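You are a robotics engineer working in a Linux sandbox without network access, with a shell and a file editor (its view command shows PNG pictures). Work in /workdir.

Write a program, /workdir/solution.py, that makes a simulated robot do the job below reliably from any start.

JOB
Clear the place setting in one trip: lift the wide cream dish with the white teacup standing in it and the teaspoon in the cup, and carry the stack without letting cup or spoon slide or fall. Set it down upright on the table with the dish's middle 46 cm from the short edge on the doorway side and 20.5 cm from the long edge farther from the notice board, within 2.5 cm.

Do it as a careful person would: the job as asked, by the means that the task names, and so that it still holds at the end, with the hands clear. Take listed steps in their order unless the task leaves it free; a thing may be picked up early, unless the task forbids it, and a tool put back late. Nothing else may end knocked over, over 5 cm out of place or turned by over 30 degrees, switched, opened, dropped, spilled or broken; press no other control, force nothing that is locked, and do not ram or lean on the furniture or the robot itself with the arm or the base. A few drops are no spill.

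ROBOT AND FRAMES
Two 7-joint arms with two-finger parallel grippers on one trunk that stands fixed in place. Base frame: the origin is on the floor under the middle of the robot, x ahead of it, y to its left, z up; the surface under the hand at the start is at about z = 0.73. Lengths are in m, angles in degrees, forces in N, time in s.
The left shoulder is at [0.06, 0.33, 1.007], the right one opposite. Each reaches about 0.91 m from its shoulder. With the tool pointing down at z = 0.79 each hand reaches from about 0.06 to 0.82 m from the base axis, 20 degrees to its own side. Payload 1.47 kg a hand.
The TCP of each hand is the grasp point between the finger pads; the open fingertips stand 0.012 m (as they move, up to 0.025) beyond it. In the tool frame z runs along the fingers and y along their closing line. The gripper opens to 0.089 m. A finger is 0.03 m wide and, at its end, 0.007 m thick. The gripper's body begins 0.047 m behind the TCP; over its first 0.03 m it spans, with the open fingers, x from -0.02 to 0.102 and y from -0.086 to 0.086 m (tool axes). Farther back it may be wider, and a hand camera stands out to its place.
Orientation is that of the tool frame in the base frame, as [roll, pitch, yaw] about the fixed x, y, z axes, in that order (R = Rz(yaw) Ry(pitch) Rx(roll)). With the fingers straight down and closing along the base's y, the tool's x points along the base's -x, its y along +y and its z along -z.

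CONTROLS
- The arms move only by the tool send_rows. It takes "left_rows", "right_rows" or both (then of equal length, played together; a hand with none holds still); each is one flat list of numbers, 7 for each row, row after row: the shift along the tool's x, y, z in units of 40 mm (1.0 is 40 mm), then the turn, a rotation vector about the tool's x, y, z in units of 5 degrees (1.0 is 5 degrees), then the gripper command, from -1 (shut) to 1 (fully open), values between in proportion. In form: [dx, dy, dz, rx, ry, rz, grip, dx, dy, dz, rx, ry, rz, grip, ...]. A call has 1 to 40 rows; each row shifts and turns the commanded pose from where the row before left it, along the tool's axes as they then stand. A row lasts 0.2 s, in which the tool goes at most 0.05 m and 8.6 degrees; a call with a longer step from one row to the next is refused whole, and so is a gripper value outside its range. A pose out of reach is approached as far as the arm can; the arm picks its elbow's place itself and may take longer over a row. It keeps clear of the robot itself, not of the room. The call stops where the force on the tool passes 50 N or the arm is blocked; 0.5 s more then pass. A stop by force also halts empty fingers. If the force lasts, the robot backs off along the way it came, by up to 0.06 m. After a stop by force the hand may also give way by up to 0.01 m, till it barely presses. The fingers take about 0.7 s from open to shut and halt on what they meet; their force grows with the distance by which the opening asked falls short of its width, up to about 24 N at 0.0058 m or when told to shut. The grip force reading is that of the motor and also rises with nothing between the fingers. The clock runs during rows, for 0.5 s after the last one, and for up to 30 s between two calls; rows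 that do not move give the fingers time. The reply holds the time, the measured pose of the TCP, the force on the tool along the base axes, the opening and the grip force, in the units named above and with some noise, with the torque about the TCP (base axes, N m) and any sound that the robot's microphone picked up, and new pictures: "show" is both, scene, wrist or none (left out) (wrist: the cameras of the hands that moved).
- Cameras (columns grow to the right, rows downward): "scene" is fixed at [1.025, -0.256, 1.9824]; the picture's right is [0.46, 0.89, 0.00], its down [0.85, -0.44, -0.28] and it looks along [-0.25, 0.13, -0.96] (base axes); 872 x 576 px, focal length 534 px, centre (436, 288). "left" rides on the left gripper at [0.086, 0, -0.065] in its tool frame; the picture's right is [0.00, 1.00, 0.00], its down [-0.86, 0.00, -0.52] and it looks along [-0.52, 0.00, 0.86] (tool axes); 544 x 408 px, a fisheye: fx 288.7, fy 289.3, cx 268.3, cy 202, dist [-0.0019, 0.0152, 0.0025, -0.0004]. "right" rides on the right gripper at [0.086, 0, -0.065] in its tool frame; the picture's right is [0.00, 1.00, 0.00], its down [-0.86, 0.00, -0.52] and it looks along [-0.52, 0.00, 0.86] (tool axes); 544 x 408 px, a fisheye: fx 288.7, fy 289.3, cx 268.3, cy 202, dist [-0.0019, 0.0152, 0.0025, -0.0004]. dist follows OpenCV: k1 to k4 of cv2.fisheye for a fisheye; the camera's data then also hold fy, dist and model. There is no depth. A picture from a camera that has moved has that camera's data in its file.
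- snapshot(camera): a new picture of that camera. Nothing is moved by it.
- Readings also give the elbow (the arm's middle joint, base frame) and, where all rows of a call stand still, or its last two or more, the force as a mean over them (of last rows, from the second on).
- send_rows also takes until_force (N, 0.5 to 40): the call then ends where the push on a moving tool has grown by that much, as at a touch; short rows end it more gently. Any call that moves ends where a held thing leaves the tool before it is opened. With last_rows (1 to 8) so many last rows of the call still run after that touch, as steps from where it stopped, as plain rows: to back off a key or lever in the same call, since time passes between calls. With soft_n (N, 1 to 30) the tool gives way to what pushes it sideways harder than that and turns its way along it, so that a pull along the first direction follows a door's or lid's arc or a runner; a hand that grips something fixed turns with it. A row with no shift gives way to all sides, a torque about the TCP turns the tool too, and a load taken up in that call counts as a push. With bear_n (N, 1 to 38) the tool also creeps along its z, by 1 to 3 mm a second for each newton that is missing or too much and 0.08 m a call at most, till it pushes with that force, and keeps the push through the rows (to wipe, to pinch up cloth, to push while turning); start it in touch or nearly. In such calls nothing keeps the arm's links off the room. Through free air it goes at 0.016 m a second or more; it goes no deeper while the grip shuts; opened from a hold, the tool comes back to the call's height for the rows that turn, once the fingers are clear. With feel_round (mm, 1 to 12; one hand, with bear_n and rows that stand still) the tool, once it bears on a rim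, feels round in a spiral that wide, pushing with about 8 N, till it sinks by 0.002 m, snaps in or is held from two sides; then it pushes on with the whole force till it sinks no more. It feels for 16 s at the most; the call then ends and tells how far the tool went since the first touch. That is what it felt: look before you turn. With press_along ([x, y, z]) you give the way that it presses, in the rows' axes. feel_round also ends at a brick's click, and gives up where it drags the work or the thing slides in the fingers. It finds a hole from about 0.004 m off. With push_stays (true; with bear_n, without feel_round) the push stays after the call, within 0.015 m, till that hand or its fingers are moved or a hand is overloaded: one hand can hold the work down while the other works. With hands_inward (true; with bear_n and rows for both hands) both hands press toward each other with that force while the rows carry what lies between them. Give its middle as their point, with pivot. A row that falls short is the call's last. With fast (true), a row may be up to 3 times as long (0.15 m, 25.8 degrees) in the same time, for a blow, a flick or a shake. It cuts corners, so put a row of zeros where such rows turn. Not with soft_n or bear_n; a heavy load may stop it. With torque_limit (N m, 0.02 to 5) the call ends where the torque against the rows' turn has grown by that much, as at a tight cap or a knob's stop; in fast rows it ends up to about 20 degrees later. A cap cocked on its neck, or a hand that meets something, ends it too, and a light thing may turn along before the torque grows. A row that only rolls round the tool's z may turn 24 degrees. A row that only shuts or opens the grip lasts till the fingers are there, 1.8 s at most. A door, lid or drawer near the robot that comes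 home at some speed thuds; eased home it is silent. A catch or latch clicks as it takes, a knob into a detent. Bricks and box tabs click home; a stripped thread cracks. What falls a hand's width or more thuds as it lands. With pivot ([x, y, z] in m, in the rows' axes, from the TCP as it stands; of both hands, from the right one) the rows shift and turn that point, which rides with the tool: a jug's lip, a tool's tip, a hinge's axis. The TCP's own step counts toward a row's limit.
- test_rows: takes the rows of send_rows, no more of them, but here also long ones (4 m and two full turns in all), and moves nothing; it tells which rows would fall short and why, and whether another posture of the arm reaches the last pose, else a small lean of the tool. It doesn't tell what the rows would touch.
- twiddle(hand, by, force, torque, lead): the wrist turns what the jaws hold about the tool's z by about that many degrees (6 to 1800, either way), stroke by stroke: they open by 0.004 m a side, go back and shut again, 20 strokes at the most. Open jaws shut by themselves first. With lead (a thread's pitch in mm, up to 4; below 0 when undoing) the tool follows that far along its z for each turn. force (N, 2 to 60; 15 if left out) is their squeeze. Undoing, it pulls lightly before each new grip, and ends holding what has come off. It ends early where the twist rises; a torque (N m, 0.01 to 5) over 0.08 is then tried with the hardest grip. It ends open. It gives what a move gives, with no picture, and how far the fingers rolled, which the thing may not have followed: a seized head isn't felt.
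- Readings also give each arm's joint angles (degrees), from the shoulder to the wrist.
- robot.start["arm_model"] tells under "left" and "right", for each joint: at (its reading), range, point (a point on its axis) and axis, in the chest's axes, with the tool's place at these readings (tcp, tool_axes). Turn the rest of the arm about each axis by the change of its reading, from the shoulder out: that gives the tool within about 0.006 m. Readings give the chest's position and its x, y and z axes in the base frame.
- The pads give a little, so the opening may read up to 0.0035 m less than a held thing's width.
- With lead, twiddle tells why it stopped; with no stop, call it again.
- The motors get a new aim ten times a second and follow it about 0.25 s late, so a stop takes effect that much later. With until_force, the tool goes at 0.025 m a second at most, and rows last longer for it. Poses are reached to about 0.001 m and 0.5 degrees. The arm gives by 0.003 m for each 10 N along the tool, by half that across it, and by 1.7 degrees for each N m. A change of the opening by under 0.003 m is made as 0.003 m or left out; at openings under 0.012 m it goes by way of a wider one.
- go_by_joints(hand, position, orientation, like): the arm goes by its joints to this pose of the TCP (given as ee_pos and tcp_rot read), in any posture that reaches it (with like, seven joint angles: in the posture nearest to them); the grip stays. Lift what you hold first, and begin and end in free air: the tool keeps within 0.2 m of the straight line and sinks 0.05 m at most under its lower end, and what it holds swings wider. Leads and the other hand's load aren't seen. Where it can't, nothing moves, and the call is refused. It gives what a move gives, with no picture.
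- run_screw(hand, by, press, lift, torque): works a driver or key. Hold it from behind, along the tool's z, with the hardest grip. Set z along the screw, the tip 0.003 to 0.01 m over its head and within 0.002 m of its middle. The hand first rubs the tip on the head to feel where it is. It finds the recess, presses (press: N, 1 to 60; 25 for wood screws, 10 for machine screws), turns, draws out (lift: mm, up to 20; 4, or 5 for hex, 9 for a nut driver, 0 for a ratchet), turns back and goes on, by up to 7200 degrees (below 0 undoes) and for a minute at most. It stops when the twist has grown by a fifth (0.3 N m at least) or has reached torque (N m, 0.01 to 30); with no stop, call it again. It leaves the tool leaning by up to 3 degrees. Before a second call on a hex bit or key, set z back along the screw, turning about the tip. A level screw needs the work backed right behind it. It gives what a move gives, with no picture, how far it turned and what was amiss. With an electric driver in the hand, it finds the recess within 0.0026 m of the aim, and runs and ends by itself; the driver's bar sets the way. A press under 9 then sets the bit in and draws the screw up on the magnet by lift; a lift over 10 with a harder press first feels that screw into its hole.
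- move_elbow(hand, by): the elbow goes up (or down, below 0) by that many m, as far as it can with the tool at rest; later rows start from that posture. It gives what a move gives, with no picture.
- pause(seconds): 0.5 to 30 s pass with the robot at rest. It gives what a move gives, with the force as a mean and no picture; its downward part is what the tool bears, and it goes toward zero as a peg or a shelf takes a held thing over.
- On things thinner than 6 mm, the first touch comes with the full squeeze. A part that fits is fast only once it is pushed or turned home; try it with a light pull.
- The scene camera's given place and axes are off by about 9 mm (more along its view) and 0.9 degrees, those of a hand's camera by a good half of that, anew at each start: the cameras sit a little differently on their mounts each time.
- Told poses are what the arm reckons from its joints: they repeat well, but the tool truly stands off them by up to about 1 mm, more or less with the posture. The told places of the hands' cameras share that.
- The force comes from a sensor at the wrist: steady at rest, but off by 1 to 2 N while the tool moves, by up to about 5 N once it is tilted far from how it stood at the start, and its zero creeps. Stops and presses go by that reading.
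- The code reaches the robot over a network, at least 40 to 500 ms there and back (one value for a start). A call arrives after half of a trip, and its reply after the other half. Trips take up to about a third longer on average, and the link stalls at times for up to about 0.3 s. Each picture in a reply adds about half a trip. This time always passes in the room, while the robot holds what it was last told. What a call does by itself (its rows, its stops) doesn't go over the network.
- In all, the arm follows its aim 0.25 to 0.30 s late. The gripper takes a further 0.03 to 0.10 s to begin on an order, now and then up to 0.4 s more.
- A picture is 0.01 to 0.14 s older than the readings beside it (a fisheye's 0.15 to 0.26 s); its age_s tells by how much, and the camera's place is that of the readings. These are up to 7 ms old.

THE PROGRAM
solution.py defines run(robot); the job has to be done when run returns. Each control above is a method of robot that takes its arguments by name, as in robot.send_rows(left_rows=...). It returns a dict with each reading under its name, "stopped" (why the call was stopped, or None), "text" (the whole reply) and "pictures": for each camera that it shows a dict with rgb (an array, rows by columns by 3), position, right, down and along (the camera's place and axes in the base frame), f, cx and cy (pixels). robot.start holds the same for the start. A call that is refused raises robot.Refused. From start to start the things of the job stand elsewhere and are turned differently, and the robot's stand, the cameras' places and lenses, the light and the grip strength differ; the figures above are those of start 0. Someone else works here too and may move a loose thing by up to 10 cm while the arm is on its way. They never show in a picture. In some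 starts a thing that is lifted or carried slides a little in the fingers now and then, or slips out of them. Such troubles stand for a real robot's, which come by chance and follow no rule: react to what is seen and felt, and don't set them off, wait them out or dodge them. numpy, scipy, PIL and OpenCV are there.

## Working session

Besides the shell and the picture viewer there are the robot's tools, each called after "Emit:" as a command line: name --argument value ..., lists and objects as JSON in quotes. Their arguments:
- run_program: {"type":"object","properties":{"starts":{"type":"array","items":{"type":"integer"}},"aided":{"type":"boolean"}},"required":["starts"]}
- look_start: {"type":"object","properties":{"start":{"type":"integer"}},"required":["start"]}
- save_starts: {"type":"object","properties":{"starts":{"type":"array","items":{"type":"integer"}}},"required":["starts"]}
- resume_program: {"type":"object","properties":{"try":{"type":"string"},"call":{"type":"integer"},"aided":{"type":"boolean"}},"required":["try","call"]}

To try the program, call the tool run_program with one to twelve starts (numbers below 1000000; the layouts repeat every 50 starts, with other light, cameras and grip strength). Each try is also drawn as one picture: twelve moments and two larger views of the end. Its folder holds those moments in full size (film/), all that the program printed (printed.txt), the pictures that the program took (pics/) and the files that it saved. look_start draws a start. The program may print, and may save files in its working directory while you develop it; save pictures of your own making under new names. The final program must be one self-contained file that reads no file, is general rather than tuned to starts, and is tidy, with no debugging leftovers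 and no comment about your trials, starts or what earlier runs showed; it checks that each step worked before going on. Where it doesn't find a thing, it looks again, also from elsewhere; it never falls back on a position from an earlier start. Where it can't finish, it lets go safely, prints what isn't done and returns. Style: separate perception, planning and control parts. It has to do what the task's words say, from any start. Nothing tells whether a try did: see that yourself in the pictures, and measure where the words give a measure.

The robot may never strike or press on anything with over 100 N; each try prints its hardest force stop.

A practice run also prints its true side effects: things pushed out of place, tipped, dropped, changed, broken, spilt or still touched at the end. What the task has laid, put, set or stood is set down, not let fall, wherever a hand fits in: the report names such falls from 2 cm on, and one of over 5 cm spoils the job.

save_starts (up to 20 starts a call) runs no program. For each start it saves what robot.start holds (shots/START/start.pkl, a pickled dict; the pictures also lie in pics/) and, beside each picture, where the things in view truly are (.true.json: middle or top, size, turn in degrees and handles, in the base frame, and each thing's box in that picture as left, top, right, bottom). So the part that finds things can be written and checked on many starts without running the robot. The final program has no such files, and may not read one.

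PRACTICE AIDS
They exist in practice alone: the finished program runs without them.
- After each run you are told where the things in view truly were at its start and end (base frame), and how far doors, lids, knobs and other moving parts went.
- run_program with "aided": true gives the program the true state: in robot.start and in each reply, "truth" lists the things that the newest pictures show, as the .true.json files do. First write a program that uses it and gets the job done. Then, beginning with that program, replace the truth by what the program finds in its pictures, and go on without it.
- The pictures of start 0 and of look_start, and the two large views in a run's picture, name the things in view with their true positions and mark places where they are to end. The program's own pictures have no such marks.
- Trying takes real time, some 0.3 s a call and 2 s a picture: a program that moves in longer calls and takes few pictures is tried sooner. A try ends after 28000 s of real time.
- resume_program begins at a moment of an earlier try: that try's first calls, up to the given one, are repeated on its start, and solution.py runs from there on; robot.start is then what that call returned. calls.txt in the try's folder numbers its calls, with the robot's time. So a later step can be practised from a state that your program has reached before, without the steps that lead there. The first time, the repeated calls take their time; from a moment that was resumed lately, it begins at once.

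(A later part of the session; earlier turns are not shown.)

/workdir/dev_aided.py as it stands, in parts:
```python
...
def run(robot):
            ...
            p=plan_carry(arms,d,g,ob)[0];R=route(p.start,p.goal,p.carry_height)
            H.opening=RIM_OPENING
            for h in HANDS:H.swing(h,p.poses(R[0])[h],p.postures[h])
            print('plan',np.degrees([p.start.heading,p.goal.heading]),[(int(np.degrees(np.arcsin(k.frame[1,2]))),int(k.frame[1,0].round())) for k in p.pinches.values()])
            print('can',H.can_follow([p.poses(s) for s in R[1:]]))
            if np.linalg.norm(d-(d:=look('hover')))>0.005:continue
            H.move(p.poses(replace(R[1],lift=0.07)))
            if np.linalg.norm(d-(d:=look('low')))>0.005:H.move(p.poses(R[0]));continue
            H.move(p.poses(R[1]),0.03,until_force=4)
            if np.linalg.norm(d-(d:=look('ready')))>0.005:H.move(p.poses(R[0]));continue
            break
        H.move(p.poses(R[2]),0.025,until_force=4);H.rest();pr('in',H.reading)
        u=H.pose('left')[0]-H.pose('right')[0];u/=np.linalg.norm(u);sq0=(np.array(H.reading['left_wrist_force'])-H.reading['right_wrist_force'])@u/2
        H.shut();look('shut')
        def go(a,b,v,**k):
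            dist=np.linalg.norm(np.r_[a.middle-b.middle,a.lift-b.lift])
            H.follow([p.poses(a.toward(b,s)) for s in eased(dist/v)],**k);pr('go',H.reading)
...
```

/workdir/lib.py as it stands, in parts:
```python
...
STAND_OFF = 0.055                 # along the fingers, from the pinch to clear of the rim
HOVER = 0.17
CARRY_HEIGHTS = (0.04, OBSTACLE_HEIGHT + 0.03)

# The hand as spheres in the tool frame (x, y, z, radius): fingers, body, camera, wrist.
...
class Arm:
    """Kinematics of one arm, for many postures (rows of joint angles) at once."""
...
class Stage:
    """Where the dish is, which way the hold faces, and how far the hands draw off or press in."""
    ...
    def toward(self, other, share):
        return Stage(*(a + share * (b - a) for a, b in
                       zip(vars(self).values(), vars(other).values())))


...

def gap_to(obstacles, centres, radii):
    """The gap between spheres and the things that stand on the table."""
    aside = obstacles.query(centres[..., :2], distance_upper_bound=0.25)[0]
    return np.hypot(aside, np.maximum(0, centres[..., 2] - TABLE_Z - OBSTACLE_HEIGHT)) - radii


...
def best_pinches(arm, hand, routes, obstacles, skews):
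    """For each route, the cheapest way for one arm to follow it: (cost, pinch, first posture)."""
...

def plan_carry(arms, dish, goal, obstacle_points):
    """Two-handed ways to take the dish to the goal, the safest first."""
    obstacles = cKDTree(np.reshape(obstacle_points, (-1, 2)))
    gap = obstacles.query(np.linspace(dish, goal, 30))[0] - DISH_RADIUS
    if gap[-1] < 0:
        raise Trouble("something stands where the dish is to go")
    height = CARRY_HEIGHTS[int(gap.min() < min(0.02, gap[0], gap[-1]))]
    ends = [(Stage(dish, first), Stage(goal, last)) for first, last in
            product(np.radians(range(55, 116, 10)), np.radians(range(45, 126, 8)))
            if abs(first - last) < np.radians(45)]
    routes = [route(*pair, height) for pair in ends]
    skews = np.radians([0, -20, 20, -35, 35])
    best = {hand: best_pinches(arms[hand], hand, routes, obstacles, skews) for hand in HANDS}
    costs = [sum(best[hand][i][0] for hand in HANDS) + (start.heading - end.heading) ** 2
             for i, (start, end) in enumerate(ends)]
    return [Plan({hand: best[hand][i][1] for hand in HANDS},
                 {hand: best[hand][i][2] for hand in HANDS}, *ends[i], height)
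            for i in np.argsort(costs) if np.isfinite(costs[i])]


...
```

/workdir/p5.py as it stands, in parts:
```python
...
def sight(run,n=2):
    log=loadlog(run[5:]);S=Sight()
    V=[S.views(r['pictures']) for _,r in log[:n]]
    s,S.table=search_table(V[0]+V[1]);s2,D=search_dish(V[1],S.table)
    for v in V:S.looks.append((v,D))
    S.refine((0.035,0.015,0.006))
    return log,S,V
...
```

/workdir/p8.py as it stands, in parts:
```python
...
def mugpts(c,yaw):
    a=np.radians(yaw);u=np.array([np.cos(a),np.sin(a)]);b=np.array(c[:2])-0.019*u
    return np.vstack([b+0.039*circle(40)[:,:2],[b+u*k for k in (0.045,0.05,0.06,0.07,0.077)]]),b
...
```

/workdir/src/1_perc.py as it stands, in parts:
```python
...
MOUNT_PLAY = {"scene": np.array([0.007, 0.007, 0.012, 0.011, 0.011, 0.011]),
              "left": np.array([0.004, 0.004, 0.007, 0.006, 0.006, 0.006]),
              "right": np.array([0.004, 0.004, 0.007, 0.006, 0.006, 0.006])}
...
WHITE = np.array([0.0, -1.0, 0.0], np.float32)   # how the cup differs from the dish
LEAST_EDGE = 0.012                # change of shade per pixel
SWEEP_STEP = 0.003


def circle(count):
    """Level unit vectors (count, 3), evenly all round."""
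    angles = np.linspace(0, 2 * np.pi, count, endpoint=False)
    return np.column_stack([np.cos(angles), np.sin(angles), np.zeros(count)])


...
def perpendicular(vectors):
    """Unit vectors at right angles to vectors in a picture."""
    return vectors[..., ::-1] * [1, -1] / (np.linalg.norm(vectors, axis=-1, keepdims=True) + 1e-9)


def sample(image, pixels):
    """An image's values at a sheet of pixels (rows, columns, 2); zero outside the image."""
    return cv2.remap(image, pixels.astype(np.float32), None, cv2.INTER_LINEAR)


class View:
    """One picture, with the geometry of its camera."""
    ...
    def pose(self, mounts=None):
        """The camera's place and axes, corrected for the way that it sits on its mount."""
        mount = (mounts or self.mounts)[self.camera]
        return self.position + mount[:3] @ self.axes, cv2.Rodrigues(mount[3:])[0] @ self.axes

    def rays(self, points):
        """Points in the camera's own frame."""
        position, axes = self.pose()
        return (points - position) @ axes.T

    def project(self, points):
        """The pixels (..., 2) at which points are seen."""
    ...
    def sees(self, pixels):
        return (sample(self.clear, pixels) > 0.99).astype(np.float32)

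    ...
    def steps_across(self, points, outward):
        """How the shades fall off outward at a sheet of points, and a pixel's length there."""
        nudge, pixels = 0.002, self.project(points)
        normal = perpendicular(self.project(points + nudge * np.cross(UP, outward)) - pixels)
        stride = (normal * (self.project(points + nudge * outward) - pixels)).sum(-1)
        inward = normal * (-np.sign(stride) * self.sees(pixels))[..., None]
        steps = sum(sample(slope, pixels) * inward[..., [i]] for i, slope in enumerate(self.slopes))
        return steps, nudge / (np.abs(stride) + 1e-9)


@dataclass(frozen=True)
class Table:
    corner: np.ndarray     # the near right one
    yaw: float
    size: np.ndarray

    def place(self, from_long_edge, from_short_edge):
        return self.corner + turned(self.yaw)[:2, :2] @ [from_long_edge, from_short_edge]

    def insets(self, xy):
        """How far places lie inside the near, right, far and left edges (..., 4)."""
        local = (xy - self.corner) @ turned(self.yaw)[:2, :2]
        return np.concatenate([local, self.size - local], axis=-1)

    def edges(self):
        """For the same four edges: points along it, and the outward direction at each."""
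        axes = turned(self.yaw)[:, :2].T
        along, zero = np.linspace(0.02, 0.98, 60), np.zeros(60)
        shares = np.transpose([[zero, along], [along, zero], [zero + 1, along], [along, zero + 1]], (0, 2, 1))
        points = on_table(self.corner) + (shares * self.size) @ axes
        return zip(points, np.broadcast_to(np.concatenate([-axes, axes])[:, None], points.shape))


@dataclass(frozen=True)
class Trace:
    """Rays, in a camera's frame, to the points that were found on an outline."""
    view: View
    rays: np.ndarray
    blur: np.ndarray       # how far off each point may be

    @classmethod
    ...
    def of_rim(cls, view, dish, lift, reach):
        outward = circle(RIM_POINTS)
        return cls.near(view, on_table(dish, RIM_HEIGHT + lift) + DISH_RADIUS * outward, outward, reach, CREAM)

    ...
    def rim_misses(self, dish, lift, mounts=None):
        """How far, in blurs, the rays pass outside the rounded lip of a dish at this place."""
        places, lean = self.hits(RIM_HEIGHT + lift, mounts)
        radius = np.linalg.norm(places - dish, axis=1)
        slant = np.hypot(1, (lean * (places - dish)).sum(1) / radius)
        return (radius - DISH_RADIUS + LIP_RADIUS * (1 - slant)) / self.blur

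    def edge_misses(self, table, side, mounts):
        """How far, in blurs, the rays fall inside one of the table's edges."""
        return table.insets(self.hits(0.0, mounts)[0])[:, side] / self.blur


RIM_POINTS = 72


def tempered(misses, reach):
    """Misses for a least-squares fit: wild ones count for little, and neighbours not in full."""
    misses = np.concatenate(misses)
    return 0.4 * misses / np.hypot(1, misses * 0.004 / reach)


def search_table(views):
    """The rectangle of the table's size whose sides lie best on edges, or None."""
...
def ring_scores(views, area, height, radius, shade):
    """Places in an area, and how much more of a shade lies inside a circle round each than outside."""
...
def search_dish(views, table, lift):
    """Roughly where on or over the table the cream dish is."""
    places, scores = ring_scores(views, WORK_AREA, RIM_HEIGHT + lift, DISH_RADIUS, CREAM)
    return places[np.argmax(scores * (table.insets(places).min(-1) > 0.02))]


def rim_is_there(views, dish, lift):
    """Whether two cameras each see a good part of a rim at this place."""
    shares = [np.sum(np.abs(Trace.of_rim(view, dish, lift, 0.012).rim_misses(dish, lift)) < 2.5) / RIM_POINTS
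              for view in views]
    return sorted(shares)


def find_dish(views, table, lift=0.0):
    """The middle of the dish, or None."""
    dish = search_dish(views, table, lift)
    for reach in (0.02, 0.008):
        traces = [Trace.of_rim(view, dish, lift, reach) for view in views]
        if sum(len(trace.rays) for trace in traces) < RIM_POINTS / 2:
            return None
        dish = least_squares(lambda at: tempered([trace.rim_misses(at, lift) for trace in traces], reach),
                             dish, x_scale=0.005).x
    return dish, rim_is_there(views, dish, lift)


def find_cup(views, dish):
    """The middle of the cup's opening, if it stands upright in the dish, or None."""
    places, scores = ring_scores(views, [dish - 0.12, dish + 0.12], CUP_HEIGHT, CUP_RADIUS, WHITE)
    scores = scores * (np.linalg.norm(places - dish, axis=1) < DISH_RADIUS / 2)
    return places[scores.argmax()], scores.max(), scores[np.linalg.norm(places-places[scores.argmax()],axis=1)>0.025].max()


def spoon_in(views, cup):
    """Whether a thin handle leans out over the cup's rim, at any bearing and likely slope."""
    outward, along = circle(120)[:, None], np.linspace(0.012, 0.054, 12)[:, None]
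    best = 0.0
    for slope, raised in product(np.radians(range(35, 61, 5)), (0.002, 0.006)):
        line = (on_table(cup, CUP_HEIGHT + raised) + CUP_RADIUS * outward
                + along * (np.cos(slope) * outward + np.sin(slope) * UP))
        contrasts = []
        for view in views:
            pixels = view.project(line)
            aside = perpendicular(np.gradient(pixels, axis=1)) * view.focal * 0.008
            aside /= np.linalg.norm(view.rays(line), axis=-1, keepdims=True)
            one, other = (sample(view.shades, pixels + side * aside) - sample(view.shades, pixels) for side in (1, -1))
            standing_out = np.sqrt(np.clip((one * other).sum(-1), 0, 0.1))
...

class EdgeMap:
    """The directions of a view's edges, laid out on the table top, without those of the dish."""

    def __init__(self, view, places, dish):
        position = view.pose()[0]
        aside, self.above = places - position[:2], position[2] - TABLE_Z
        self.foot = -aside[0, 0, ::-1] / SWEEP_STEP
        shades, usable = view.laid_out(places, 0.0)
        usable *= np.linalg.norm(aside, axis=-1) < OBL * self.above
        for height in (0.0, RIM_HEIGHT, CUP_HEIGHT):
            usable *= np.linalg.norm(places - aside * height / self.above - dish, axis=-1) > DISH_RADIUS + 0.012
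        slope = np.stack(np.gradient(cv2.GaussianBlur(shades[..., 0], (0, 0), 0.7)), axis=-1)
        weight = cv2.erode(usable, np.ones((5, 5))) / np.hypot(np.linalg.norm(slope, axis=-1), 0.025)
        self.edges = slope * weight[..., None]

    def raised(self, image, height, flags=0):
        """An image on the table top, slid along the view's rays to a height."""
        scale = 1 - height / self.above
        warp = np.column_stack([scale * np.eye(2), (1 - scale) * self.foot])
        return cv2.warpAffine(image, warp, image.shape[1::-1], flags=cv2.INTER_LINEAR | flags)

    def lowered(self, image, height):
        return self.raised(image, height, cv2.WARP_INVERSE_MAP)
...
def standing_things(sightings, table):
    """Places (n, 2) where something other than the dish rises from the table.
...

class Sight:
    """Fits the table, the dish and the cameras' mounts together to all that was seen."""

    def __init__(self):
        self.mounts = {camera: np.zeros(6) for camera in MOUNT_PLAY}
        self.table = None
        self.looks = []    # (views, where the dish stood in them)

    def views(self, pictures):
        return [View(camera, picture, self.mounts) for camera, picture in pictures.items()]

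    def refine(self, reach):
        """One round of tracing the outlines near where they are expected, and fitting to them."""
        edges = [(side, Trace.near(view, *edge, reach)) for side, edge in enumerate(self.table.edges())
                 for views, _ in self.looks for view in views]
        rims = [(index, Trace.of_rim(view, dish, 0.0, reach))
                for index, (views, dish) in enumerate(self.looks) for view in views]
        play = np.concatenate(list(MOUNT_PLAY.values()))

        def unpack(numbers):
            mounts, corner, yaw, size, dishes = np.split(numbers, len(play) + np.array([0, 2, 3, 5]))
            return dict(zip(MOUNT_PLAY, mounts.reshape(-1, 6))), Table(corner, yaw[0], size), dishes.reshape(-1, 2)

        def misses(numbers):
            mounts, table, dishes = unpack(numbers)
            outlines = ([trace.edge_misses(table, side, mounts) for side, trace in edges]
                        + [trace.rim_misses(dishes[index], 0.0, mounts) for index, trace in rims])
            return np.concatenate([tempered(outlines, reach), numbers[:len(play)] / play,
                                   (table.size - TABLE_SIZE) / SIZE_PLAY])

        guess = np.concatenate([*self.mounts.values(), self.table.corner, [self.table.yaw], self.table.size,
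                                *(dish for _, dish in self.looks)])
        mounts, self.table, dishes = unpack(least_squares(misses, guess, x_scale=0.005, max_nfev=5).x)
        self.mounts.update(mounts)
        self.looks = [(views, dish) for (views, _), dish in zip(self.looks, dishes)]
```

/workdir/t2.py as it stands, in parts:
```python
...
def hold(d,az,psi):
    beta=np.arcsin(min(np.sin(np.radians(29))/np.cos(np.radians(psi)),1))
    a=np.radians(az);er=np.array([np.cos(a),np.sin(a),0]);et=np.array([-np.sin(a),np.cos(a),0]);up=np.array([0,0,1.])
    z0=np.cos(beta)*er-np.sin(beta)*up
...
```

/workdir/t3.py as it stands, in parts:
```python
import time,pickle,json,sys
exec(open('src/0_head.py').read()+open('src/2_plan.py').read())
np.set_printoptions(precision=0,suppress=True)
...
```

```bash
cd /workdir && cat > src/0_head.py <<'E'
"""Carry the dish, with the cup and spoon in it, to its place on the table.

Both hands pinch the dish's rim on opposite sides and move as one, so the stack stays
level.  The file has four parts: perception, planning, control and the job itself.
Lengths are in m, angles in radians, forces in N; places are in the base frame.
"""
from dataclasses import dataclass, replace
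from itertools import product

import cv2
import numpy as np
from scipy.optimize import least_squares
from scipy.spatial import cKDTree
from scipy.spatial.transform import Rotation

HANDS = ("left", "right")
UP = np.array([0.0, 0.0, 1.0])

# The robot faces the notice board across the table, with the doorway on its right.  So the
# job's two edges are the ones that meet at the table's near right corner.
FROM_LONG_EDGE = 0.205
FROM_SHORT_EDGE = 0.46
TOLERANCE = 0.025

# Sizes of the things; heights count from the table top.
TABLE_Z = 0.73
TABLE_SIZE = np.array([0.75, 1.2])
DISH_RADIUS, RIM_HEIGHT, LIP_RADIUS = 0.116, 0.045, 0.002
CUP_RADIUS, CUP_HEIGHT = 0.042, 0.067
OBSTACLE_HEIGHT = 0.10


class Trouble(Exception):
    """A step did not work; the message tells what was seen or felt."""


def turned(angle):
    """Rotation matrix about the vertical."""
    return Rotation.from_rotvec(angle * UP).as_matrix()


def on_table(xy, height=0.0):
    """Points (..., 3) at a height over the table top."""
    xy = np.asarray(xy, float)
    return np.concatenate([xy, np.full(xy.shape[:-1] + (1,), TABLE_Z + height)], axis=-1)
E
python - <<'E'
s=open('src/1_perc.py').read()
s=s.replace("""LEAST_EDGE = 0.012                # change of shade per pixel
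SWEEP_STEP = 0.003
""","""RIM_POINTS, SWEEP_STEP = 72, 0.003

# The least evidence that counts as having seen a thing.
LEAST_EDGE = 0.012                # change of shade per pixel
LEAST_TABLE = 0.4                 # share of its outline, as a mean over the views
LEAST_RIM = 0.8                   # share of the rim, summed over the views
LEAST_CUP, LEAST_SPOON = 0.3, 0.15   # contrast
""")
s=s.replace("RIM_POINTS = 72\n\n\n","").replace("    return table\nLEAST_TABLE=0.4\n","    return table\n\n").replace("OBL=1.5\n","\n").replace("OBL *","1.5 *")
a=s.index("def rim_is_there");b=s.index("class EdgeMap")
s=s[:a]+'''def find_dish(views, table, lift=0.0):
    """The middle of the dish, or None."""
    dish = search_dish(views, table, lift)
    for reach in (0.02, 0.008):
        traces = [Trace.of_rim(view, dish, lift, reach) for view in views]
        if sum(len(trace.rays) for trace in traces) < LEAST_RIM * RIM_POINTS:
            return None
        dish = least_squares(lambda at: tempered([trace.rim_misses(at, lift) for trace in traces], reach),
                             dish, x_scale=0.005).x
    on_rim = sum(np.sum(np.abs(trace.rim_misses(dish, lift)) < 2.5) for trace in traces)
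    return dish if on_rim > LEAST_RIM * RIM_POINTS else None


def find_cup(views, dish):
    """The middle of the cup's opening, if the cup stands upright in the dish, or None."""
    places, scores = ring_scores(views, [dish - DISH_RADIUS, dish + DISH_RADIUS], CUP_HEIGHT, CUP_RADIUS, WHITE)
    scores = scores * (np.linalg.norm(places - dish, axis=1) < DISH_RADIUS / 2)
    return places[scores.argmax()] if scores.max() > LEAST_CUP else None


def spoon_leans_in(views, cup):
    """Whether two cameras see a thin handle lean out over the cup's rim, at any bearing."""
    outward, along = circle(120)[:, None], np.linspace(0.012, 0.054, 12)[:, None]
    for slope, raised in product(np.radians(range(35, 61, 5)), (0.002, 0.006)):
        lines = (on_table(cup, CUP_HEIGHT + raised) + CUP_RADIUS * outward
                 + along * (np.cos(slope) * outward + np.sin(slope) * UP))
        if sum(view.line_contrast(lines, 0.008) > LEAST_SPOON for view in views).max() >= 2:
            return True
    return False


'''+s[b:]
s=s.replace('''        return steps, nudge / (np.abs(stride) + 1e-9)
''','''        return steps, nudge / (np.abs(stride) + 1e-9)

    def line_contrast(self, lines, width):
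        """How much lines (rows of points) differ, over most of their length, from both sides."""
        pixels = self.project(lines)
        distance = np.linalg.norm(self.rays(lines), axis=-1, keepdims=True)
        aside = perpendicular(np.gradient(pixels, axis=1)) * self.focal * width / distance
        middle, one, other = (sample(self.shades, pixels + side * aside) for side in (0, 1, -1))
        both = np.maximum(0, ((one - middle) * (other - middle)).sum(-1))
        return np.percentile(np.sqrt(both) * self.sees(pixels), 25, axis=1)
''')
a=s.index("class Sight:");b=s.index("    def refine(self")
s=s[:a]+'''class Sight:
    """Fits the table, the dish and the cameras' mounts together to all that was seen."""

    def __init__(self):
        self.mounts = {camera: np.zeros(6) for camera in MOUNT_PLAY}
        self.table = None
        self.looks = []    # (views, where the dish stood in them)

    def views(self, pictures):
        return [View(camera, picture, self.mounts) for camera, picture in pictures.items()]

    def survey(self, looks):
        """Find the table in several looks at it; gives the places where other things stand."""
        self.table = search_table([view for views in looks for view in views])
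        if self.table is None:
            raise Trouble("the table's edges were not found")
        self.looks = [(views, search_dish(views, self.table, 0.0)) for views in looks]
        for reach in (0.035, 0.015, 0.006):
            self.refine(reach)
        sightings = [(view, dish) for views, dish in self.looks for view in views
                     if view.camera in HANDS or views is looks[-1]]
        return standing_things(sightings, self.table)

    def dish(self, views):
        """The middle of the dish, which is to stand on the table."""
        dish = find_dish(views, self.table)
        if dish is None:
            raise Trouble("the dish was not found")
        return dish

    def learn_from(self, views):
        """Add a look from new angles, which pins the mounts down further."""
        self.looks.append((views, self.dish(views)))
        for reach in (0.015, 0.006):
            self.refine(reach)

'''+s[b:]
open('src/1_perc.py','w').write(s)

s=open('src/2_plan.py').read()
s=s.replace("""HOVER = 0.17
CARRY_HEIGHTS = (0.04, OBSTACLE_HEIGHT + 0.03)
""","""HOVER, CARRY_HEIGHT = 0.17, 0.04
PRESS = 0.005                     # hands that lean inward keep the rim in, should a pinch slide
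MOST_TURN = np.radians(27)        # of the dish on its way

# Where the hands look down on the table from: x, y, z and the turn of the tool.
SURVEY_STATIONS = [{"left": (0.45, 0.16, 1.08, -0.2), "right": (0.45, -0.16, 1.08, -0.1)},
                   {"left": (0.60, 0.42, 1.12, -0.35), "right": (0.53, -0.50, 1.12, -0.7)},
                   {"left": (0.38, 0.25, 1.12, -0.3), "right": (0.38, -0.36, 1.12, -0.35)}]
SURVEY_SHIFTS = [(0, 0, 0), (0.03, 0.02, 0.04), (-0.03, -0.02, 0.07)]   # for looking again
FINGERS_DOWN = np.diag([-1.0, 1.0, -1.0])
""")
a=s.index("@dataclass(frozen=True)\nclass Plan");b=s.index("def gap_to")
s=s[:a]+'''@dataclass(frozen=True)
class Plan:
    pinches: dict      # by hand
    postures: dict     # by hand: the joint angles for hovering beside the dish
    start: Stage
    goal: Stage

    def poses(self, stage):
        return {hand: pinch.pose(stage) for hand, pinch in self.pinches.items()}

    def lift(self, poses):
        """How high over the table hands at these poses hold the dish."""
        return np.mean([poses[hand][0][2] - place[2] for hand, (place, _) in self.poses(self.start).items()])


def survey_poses(attempt):
    """The poses, by hand, to look from; each attempt has others than the one before."""
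    shift = np.array(SURVEY_SHIFTS[attempt % len(SURVEY_SHIFTS)])
    return [{hand: (shift + place, turned(turn) @ FINGERS_DOWN) for hand, (*place, turn) in station.items()}
            for station in SURVEY_STATIONS]


def route(start, goal):
    """The stages from hovering beside the dish to hovering beside its new place."""
    carry = [replace(start.toward(goal, share), lift=CARRY_HEIGHT) for share in np.linspace(0, 1, 6)]
    return [replace(start, back=STAND_OFF, lift=HOVER), replace(start, back=STAND_OFF), start,
            *carry, goal, replace(goal, back=STAND_OFF), replace(goal, back=STAND_OFF, lift=HOVER)]


'''+s[b:]
a=s.index("def plan_carry")
s=s[:a]+'''def plan_carry(arms, dish, goal, obstacle_places):
    """Two-handed ways to take the dish to the goal, the safest first."""
    obstacles = cKDTree(obstacle_places)
    if obstacles.query(np.linspace(dish, goal, 30))[0].min() < DISH_RADIUS:
        raise Trouble("something stands in the dish's way")
    ends = [(Stage(dish, first), Stage(goal, last))
            for first, last in product(np.radians(range(45, 126, 8)), repeat=2) if abs(first - last) < MOST_TURN]
    routes = [route(*pair) for pair in ends]
    skews = np.radians([0, -20, 20, -35, 35])
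    best = {hand: best_pinches(arms[hand], hand, routes, obstacles, skews) for hand in HANDS}
    costs = [sum(best[hand][i][0] for hand in HANDS) + (start.heading - end.heading) ** 2
             for i, (start, end) in enumerate(ends)]
    return [Plan({hand: best[hand][i][1] for hand in HANDS}, {hand: best[hand][i][2] for hand in HANDS}, *ends[i])
            for i in np.argsort(costs) if np.isfinite(costs[i])]
'''
open('src/2_plan.py','w').write(s)
E
cat > src/3_ctrl.py <<'E'


# ======================================================================================
# Control
# ======================================================================================

ROW_TIME, MAX_ROWS = 0.2, 40
FULL_OPENING, RIM_OPENING = 0.089, 0.033
RIM_WIDTHS = (0.0055, 0.018)      # what the fingers read with enough of the rim between them
FINGER_STEP = 0.0035              # fingers that creep shut do not jolt the spoon
TURN_SPEED = np.radians(25)


def eased(duration):
    """Shares of the way, row by row, for a move that starts and ends softly."""
    time = np.linspace(0, 1, int(np.clip(np.ceil(duration / ROW_TIME), 2, MAX_ROWS)) + 1)[1:]
    return time * time * (3 - 2 * time)


class Hands:
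    """Moves both hands together, and keeps their aim and their latest readings.

    A pose is a pair of the TCP's place and the tool's axes; poses come as dicts by hand."""

    def __init__(self, robot):
        self.robot = robot
        self.reading = robot.start
        self.aim = self.poses()
        self.opening = FULL_OPENING

    def poses(self):
        return {hand: (np.array(self.reading[f"{hand}_ee_pos"]),
                       Rotation.from_euler("xyz", self.reading[f"{hand}_tcp_rot"], degrees=True).as_matrix())
                for hand in HANDS}

    def postures(self):
        return {hand: np.radians(self.reading[f"{hand}_joint angles"]) for hand in HANDS}

    def widths(self):
        return np.array([self.reading[f"{hand}_grip_width"] for hand in HANDS])

    def pinching(self):
        """Whether both hands have the rim well between their shut fingers."""
        return RIM_WIDTHS[0] < self.widths().min() and self.widths().max() < RIM_WIDTHS[1]

    def load(self):
        """The downward force that both hands read together."""
        return -sum(self.reading[f"{hand}_wrist_force"][2] for hand in HANDS)

    def miss(self, targets):
        """How far the worse hand is from its target."""
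        return max(np.linalg.norm(place - targets[hand][0]) for hand, (place, _) in self.poses().items())

    def rows(self, path, openings=None):
        """Arguments for send_rows that lead from the aim through a list of poses."""
        rows = {f"{hand}_rows": [] for hand in HANDS}
        for before, after, opening in zip([self.aim, *path], path, openings or [self.opening] * len(path)):
            for hand, (place, frame) in before.items():
                shift = frame.T @ (after[hand][0] - place) / 0.04
                turn = Rotation.from_matrix(frame.T @ after[hand][1]).as_rotvec(degrees=True) / 5
                rows[f"{hand}_rows"] += [*shift.tolist(), *turn.tolist(), 2 * opening / FULL_OPENING - 1]
        return rows

    def can_follow(self, path):
        """Ask the robot whether it could follow a path from where it stands."""
        return self.robot.test_rows(**self.rows(path))["text"].startswith("every row is in reach")

    def follow(self, path, openings=None, **options):
        """Play a path; gives the reason if it was stopped."""
        self.reading = self.robot.send_rows(**self.rows(path, openings), **options)
        self.aim = self.poses() if self.reading["stopped"] else path[-1]
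        return self.reading["stopped"]

    def glide(self, targets, speed, **options):
        """Take the aim straight to poses; gives the reason if it was stopped."""
        steps = {hand: (targets[hand][0] - place, Rotation.from_matrix(targets[hand][1] @ frame.T).as_rotvec())
                 for hand, (place, frame) in self.aim.items()}
        duration = max(max(np.linalg.norm(shift) / speed, np.linalg.norm(turn) / TURN_SPEED)
                       for shift, turn in steps.values())
        return self.follow([{hand: (self.aim[hand][0] + share * shift,
                                    Rotation.from_rotvec(share * turn).as_matrix() @ self.aim[hand][1])
                             for hand, (shift, turn) in steps.items()} for share in eased(duration)], **options)

    def shifted(self, by=(0, 0, 0), back=0.0):
        """The aim, shifted and drawn back along the fingers."""
        return {hand: (place + by - back * frame[:, 2], frame) for hand, (place, frame) in self.aim.items()}

    def move(self, targets, speed, **options):
        """Move empty hands straight to poses, and make sure that they get there."""
        for allowed in (0.003, 0.006):
            if self.glide(targets, speed, **options):
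                raise Trouble(f"a hand was stopped on its way ({self.reading['stopped']})")
            if self.miss(targets) < allowed:
                return
            self.aim = self.poses()
        raise Trouble("a hand did not get where it was sent")

    def swing(self, targets, postures):
        """Go by the joints through free air, one arm after the other."""
        for hand, (place, frame) in targets.items():
            self.reading = self.robot.go_by_joints(
                hand=hand, position=place.tolist(), like=np.degrees(postures[hand]).tolist(),
                orientation=Rotation.from_matrix(frame).as_euler("xyz", degrees=True).tolist())
            self.aim = self.poses()
            if self.reading["stopped"]:
                raise Trouble(f"the {hand} arm was stopped on its way ({self.reading['stopped']})")
        if self.miss(targets) > 0.01:
            raise Trouble("an arm did not get where it was sent")

    def shut(self):
        """Shut the fingers in small steps."""
        openings = np.repeat([*np.arange(self.opening, FINGER_STEP, -FINGER_STEP)[1:], 0], 2).tolist()
        self.opening = 0.0
        self.follow([self.aim] * len(openings), openings)

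    def open(self):
        """Take the strain off the arms, so that they do not spring, and open clear of the rim."""
        self.glide(self.poses(), 0.005)
        self.opening = RIM_OPENING
        for _ in range(3):
            self.follow([self.aim] * 4)
            if self.widths().min() > RIM_OPENING - 0.004:
                return
        raise Trouble("the fingers did not open")

    def look(self):
        """Stand still for steady readings and new pictures from all cameras."""
        self.follow([self.aim] * 2, show="both")
        return self.reading["pictures"]
E
cat > src/4_job.py <<'E'


# ======================================================================================
# The job
# ======================================================================================

ATTEMPTS = 5
SAME_PLACE = 0.01                 # a dish seen farther than this from before has been moved
NEAR_ENOUGH = TOLERANCE - 0.007   # leaves room for the error of seeing
LEAST_WEIGHT, NO_WEIGHT = 3.0, 1.0
CARRY_SPEED, LIFT_SPEED, CARRY_LEG = 0.04, 0.015, 0.13

# The way from hovering to the rim: height, distance drawn off, speed, and the force that stops it.
APPROACH = [(0.07, STAND_OFF, 0.1, {}),
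            (0.0, STAND_OFF, 0.025, {"until_force": 4}),
            (0.0, 0.0, 0.025, {"until_force": 4})]


class Job:
    """The steps of the job, each of which checks its own outcome."""

    def __init__(self, robot):
        self.hands, self.sight = Hands(robot), Sight()
        self.arms = {hand: Arm(robot.start, hand) for hand in HANDS}
        self.refused = robot.Refused
        self.easy_postures = self.hands.postures()
        self.views = self.dish = self.plan = None
        self.empty_load = 0.0
        self.lowered = self.round_rim = False

    def goal(self):
        return self.sight.table.place(FROM_LONG_EDGE, FROM_SHORT_EDGE)

    def off_goal(self):
        return np.linalg.norm(self.dish - self.goal())

    def weight(self):
        return self.hands.load() - self.empty_load

    def look(self):
        self.views = self.sight.views(self.hands.look())
        return self.views

    def attempt(self, number):
        """Bring the dish from wherever it stands to the goal."""
        obstacles = self.survey(number)
        if self.off_goal() > NEAR_ENOUGH:
            self.hover(obstacles)
            self.approach()
            self.pinch()
            self.carry()
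            self.let_go()
            self.dish = self.sight.dish(self.look())
        if self.off_goal() > NEAR_ENOUGH:
            raise Trouble(f"the dish stands {100 * self.off_goal():.1f} cm from its place")

    def survey(self, number):
        """Find the table and the dish; gives the places where other things stand."""
        looks = []
        for poses in survey_poses(number):
            self.hands.swing(poses, self.easy_postures)
            looks.append(self.look())
        obstacles = self.sight.survey(looks)
        self.dish = self.sight.dish(self.views)
        return obstacles

    def hover(self, obstacles):
        """Bring the hands beside and above the dish, by the first plan that the robot can follow."""
        for self.plan in plan_carry(self.arms, self.dish, self.goal(), obstacles)[:4]:
            first, *rest = map(self.plan.poses, route(self.plan.start, self.plan.goal))
            try:
                self.hands.swing(first, self.plan.postures)
            except self.refused:
                continue
            if self.hands.can_follow(rest):
                return
        raise Trouble("the hands cannot take the dish from where it stands to its place")

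    def confirm_dish(self):
        """Make sure from the latest pictures that the dish still stands where it was."""
        before, self.dish = self.dish, self.sight.dish(self.views)
        if np.linalg.norm(self.dish - before) > SAME_PLACE:
            raise Trouble("the dish no longer stands where it did")

    def approach(self):
        """Slide the open fingers over and under the rim, with a look before and after each step."""
        self.hands.opening = RIM_OPENING
        self.sight.learn_from(self.look())
        self.confirm_dish()
        for lift, back, speed, limits in APPROACH:
            self.plan = replace(self.plan, start=replace(self.plan.start, middle=self.dish))
            self.lowered, self.round_rim = True, not back
            self.hands.move(self.plan.poses(replace(self.plan.start, lift=lift, back=back)), speed, **limits)
            self.look()
            self.confirm_dish()

    def pinch(self):
        self.empty_load = self.hands.load()
        self.hands.shut()
        if not self.hands.pinching():
            raise Trouble("the fingers did not get the rim")
        self.hands.glide(self.plan.poses(replace(self.plan.start, press=PRESS)), 0.004)

    def bear(self, before, after, speed):
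        """Take the held dish from one stage to another, and feel that it is still well held."""
        distance = np.linalg.norm([*(after.middle - before.middle), after.lift - before.lift,
                                   DISH_RADIUS * (after.heading - before.heading)])
        if self.hands.follow([self.plan.poses(before.toward(after, share)) for share in eased(distance / speed)]):
            raise Trouble(f"the carry was stopped ({self.hands.reading['stopped']})")
        if not self.hands.pinching():
            raise Trouble("the rim is slipping from the fingers")
        if self.weight() < LEAST_WEIGHT:
            raise Trouble("the hands do not bear the dish")

    def carry(self):
        """Lift the dish, take it over the goal in short legs, and make up for any slide in the hold."""
        start, goal = (replace(stage, lift=CARRY_HEIGHT, press=PRESS) for stage in (self.plan.start, self.plan.goal))
        self.bear(replace(start, lift=0.0), start, LIFT_SPEED)
        legs = int(np.linalg.norm(goal.middle - start.middle) / CARRY_LEG) + 1
        for leg in range(legs):
            self.bear(start.toward(goal, leg / legs), start.toward(goal, (leg + 1) / legs), CARRY_SPEED)
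        seen = find_dish(self.look(), self.sight.table, self.plan.lift(self.hands.poses()))
        if seen is not None and np.linalg.norm(self.goal() - seen) < TOLERANCE:
            self.bear(goal, replace(goal, middle=goal.middle + self.goal() - seen), 0.005)

    def set_down(self):
        """Lower the hands until the table has taken the weight; the last bit goes in small steps."""
        for _ in range(10):
            lift = self.plan.lift(self.hands.poses())
            if lift < 0.01 and self.weight() < NO_WEIGHT:
                return
            if lift > 0.007:
                self.hands.glide(self.hands.shifted((0.004 - lift) * UP), LIFT_SPEED, until_force=12)
            else:
                self.hands.glide(self.hands.shifted(-0.002 * UP), 0.003)

    def let_go(self):
        """From any point of the job: set down what is held, open, and draw the hands clear."""
        if self.hands.opening < RIM_OPENING:
            self.set_down()
            self.hands.open()
        if self.round_rim:
            self.hands.move(self.hands.shifted(back=STAND_OFF), 0.04)
            self.round_rim = False
        if self.lowered:
            self.hands.move(self.hands.shifted((HOVER + 0.03 - self.plan.lift(self.hands.aim)) * UP), 0.1)
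            self.lowered = False

    def stack_fault(self):
        """What the latest pictures show to be amiss with cup or spoon, or None."""
        cup = find_cup(self.views, self.dish)
        if cup is None or np.linalg.norm(cup - self.dish) > TOLERANCE:
            return "the cup is not seen standing in the middle of the dish"
        return None if spoon_leans_in(self.views, cup) else "the spoon is not seen in the cup"


def run(robot):
    job = Job(robot)
    for number in range(ATTEMPTS):
        try:
            job.attempt(number)
            break
        except (Trouble, robot.Refused) as trouble:
            print(f"Attempt {number + 1}: {trouble}.")
        try:
            job.let_go()
        except (Trouble, robot.Refused) as trouble:
            print(f"Not done: the dish is not in its place, and the hands are not clear ({trouble}).")
            return
    else:
        print("Not done: the dish is not in its place.")
        return
    fault = job.stack_fault()
    print(f"The dish stands {100 * job.off_goal():.1f} cm from its place.",
          f"Not done: {fault}." if fault else "Cup and spoon are in it. Done.")
E
cat > build.sh <<'E'
cat src/0_head.py src/1_perc.py src/2_plan.py src/3_ctrl.py src/4_job.py > lib.py
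if [ "$1" = dev ]; then cat lib.py dev_wrap.py > solution.py; fi
if [ "$1" = final ]; then cp lib.py solution.py; fi
E
cat > dev_wrap.py <<'E'


import pickle
_run = run
class Spy:
    def __init__(s, robot):
        s.r, s.start, s.Refused, s.log, s.out = robot, robot.start, robot.Refused, [('start', robot.start)], open('trace.txt', 'w')
    def __getattr__(s, name):
        def call(**k):
            import inspect
            st = getattr(s.r, name)(**k)
            tag = '/'.join(f.function for f in inspect.stack()[1:6][::-1] if f.function not in ('run', 'attempt', 'follow'))
            if name != 'test_rows':
                line = '%-30s t%.1f ' % (tag[-30:], st['time_s'])
                for h in HANDS: line += '| %s %s F%s w%.1f ' % (h[0], st[h+'_ee_pos'], st[h+'_wrist_force'], st[h+'_grip_width']*1e3)
                for t in st.get('truth', []):
                    if t['name'] in ('pasta bowl', 'teaspoon'): line += '| %s %s %s' % (t['name'][3:6], t['centre'], t['tilt'])
                print(line, st['stopped'] or '', file=s.out, flush=True)
                if st.get('pictures'): s.log.append((tag, st))
            return st
        return call
def run(robot):
    spy = Spy(robot)
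    try: _run(spy)
    finally:
        for _, r in spy.log:
            for q in r['pictures'].values(): q['rgb'] = cv2.imencode('.png', q['rgb'])[1]
        pickle.dump(spy.log, open('log.pkl', 'wb'))
E
sh build.sh dev && python -c "import solution" && cat > t4.py <<'E'
from p8 import *
def one(a):
    tx,ty,x,y=a
    st=pickle.load(open('shots/0/start.pkl','rb'));arms={h:Arm(st,h) for h in HANDS}
    tab=np.array([tx,ty]);w,_=mugpts(tab+[-0.155,-0.42],82);ob=(w[:,None]+0.006*circle(6)[:,:2]).reshape(-1,2)
    P=plan_carry(arms,np.array([x,y]),tab+[-.17,-.14],ob)
    if not P:return '      -       '
    p=P[0];return '%3d>%3d %2d,%2d '%(*np.degrees([p.start.heading,p.goal.heading]).round(),*[round(np.degrees(np.arcsin(k.frame[1,2])))*1 for k in p.pinches.values()])
if __name__=='__main__':
    xs=[0.33,0.39,0.5,0.6,0.66,0.71,0.76,0.8];ys=[0.05,0.13,0.23,0.33,0.38,0.43]
    for tab in((0.655,-0.05),(0.755,0.05)):
        print(tab,'x:',xs)
        R=Pool(2).map(one,[(*tab,x,y) for y in ys for x in xs])
        for i,y in enumerate(ys):print(y,'|'.join(R[i*len(xs):(i+1)*len(xs)]))
    print(len(plan_carry({h:Arm(pickle.load(open('shots/0/start.pkl','rb')),h) for h in HANDS},np.array([.5,.2]),np.array([.5,-.14]),np.zeros((0,2)))))
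E
time python t4.py
```

```text
(0.655, -0.05) x: [0.33, 0.39, 0.5, 0.6, 0.66, 0.71, 0.76, 0.8]
0.05 109>125 35, 0 | 85> 69  0, 0 | 77> 69  0, 0 | 77> 69  0, 0 | 77> 69  0, 0 | 85> 69  0, 0 | 93> 77  0,-20 | 85> 61 -20, 0 
0.13 101>125 20, 0 | 85> 69  0, 0 | 61> 61  0, 0 | 69> 53  0, 0 | 85> 69  0, 0 | 85> 69  0, 0 | 77> 61 -20, 0 | 85> 69 -20,-20 
0.23  77> 69  0, 0 | 77> 61  0, 0 | 69> 61  0, 0 | 85> 69  0, 0 | 85> 61  0, 0 | 77> 61 -20, 0 | 85> 69 -20,-20 | 77> 69 -35,-20 
0.33  69> 61  0, 0 | 69> 61  0, 0 | 69> 61  0, 0 | 85> 61  0, 0 | 93> 69  0,-20 | 85> 69 -20,-20 | 77> 69 -35,-20 |      -       
0.38  69> 61  0, 0 | 69> 61  0, 0 | 77> 61  0, 0 | 93> 77  0,-20 | 85> 61 -20, 0 | 77> 69 -35,-20 |      -       |      -       
0.43  77> 61  0, 0 | 77> 61  0, 0 | 85> 61  0, 0 | 85> 61 -20, 0 | 77> 69 -35,-20 |      -       |      -       |      -       
(0.755, 0.05) x: [0.33, 0.39, 0.5, 0.6, 0.66, 0.71, 0.76, 0.8]
0.05  45> 69  0,-35 | 85> 69  0, 0 | 77> 69  0, 0 | 77> 69  0, 0 | 77> 69  0, 0 | 85> 69  0, 0 | 77> 53 -20, 0 | 85> 61 -20,-20 
0.13  93> 69  0, 0 | 85> 69  0, 0 | 77> 69  0, 0 | 77> 69  0, 0 | 85> 69  0, 0 | 69> 61 -20, 0 | 77> 61 -20, 0 | 85> 77 -20,-20 
0.23  77> 69  0, 0 | 77> 69  0, 0 | 77> 69  0, 0 | 77> 69  0, 0 | 69> 61 -20, 0 | 77> 61 -20, 0 | 69> 61 -35, 0 | 77> 77 -35,-20 
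0.33  77> 69  0, 0 | 69> 69  0, 0 | 77> 69  0, 0 | 77> 61 -20, 0 | 77> 61 -20, 0 | 69> 61 -35, 0 | 77> 77 -35,-20 |      -       
0.38  69> 69  0, 0 | 69> 69  0, 0 | 85> 69  0, 0 | 77> 61 -20, 0 | 85> 61 -20, 0 | 77> 69 -35,-20 |      -       |      -       
0.43  77> 69  0, 0 | 69> 69  0, 0 | 85> 69  0, 0 | 85> 61 -20, 0 | 77> 69 -35,-20 |      -       |      -       |      -       
65
real	1m12.309s
user	2m10.928s
sys	0m2.003s
```

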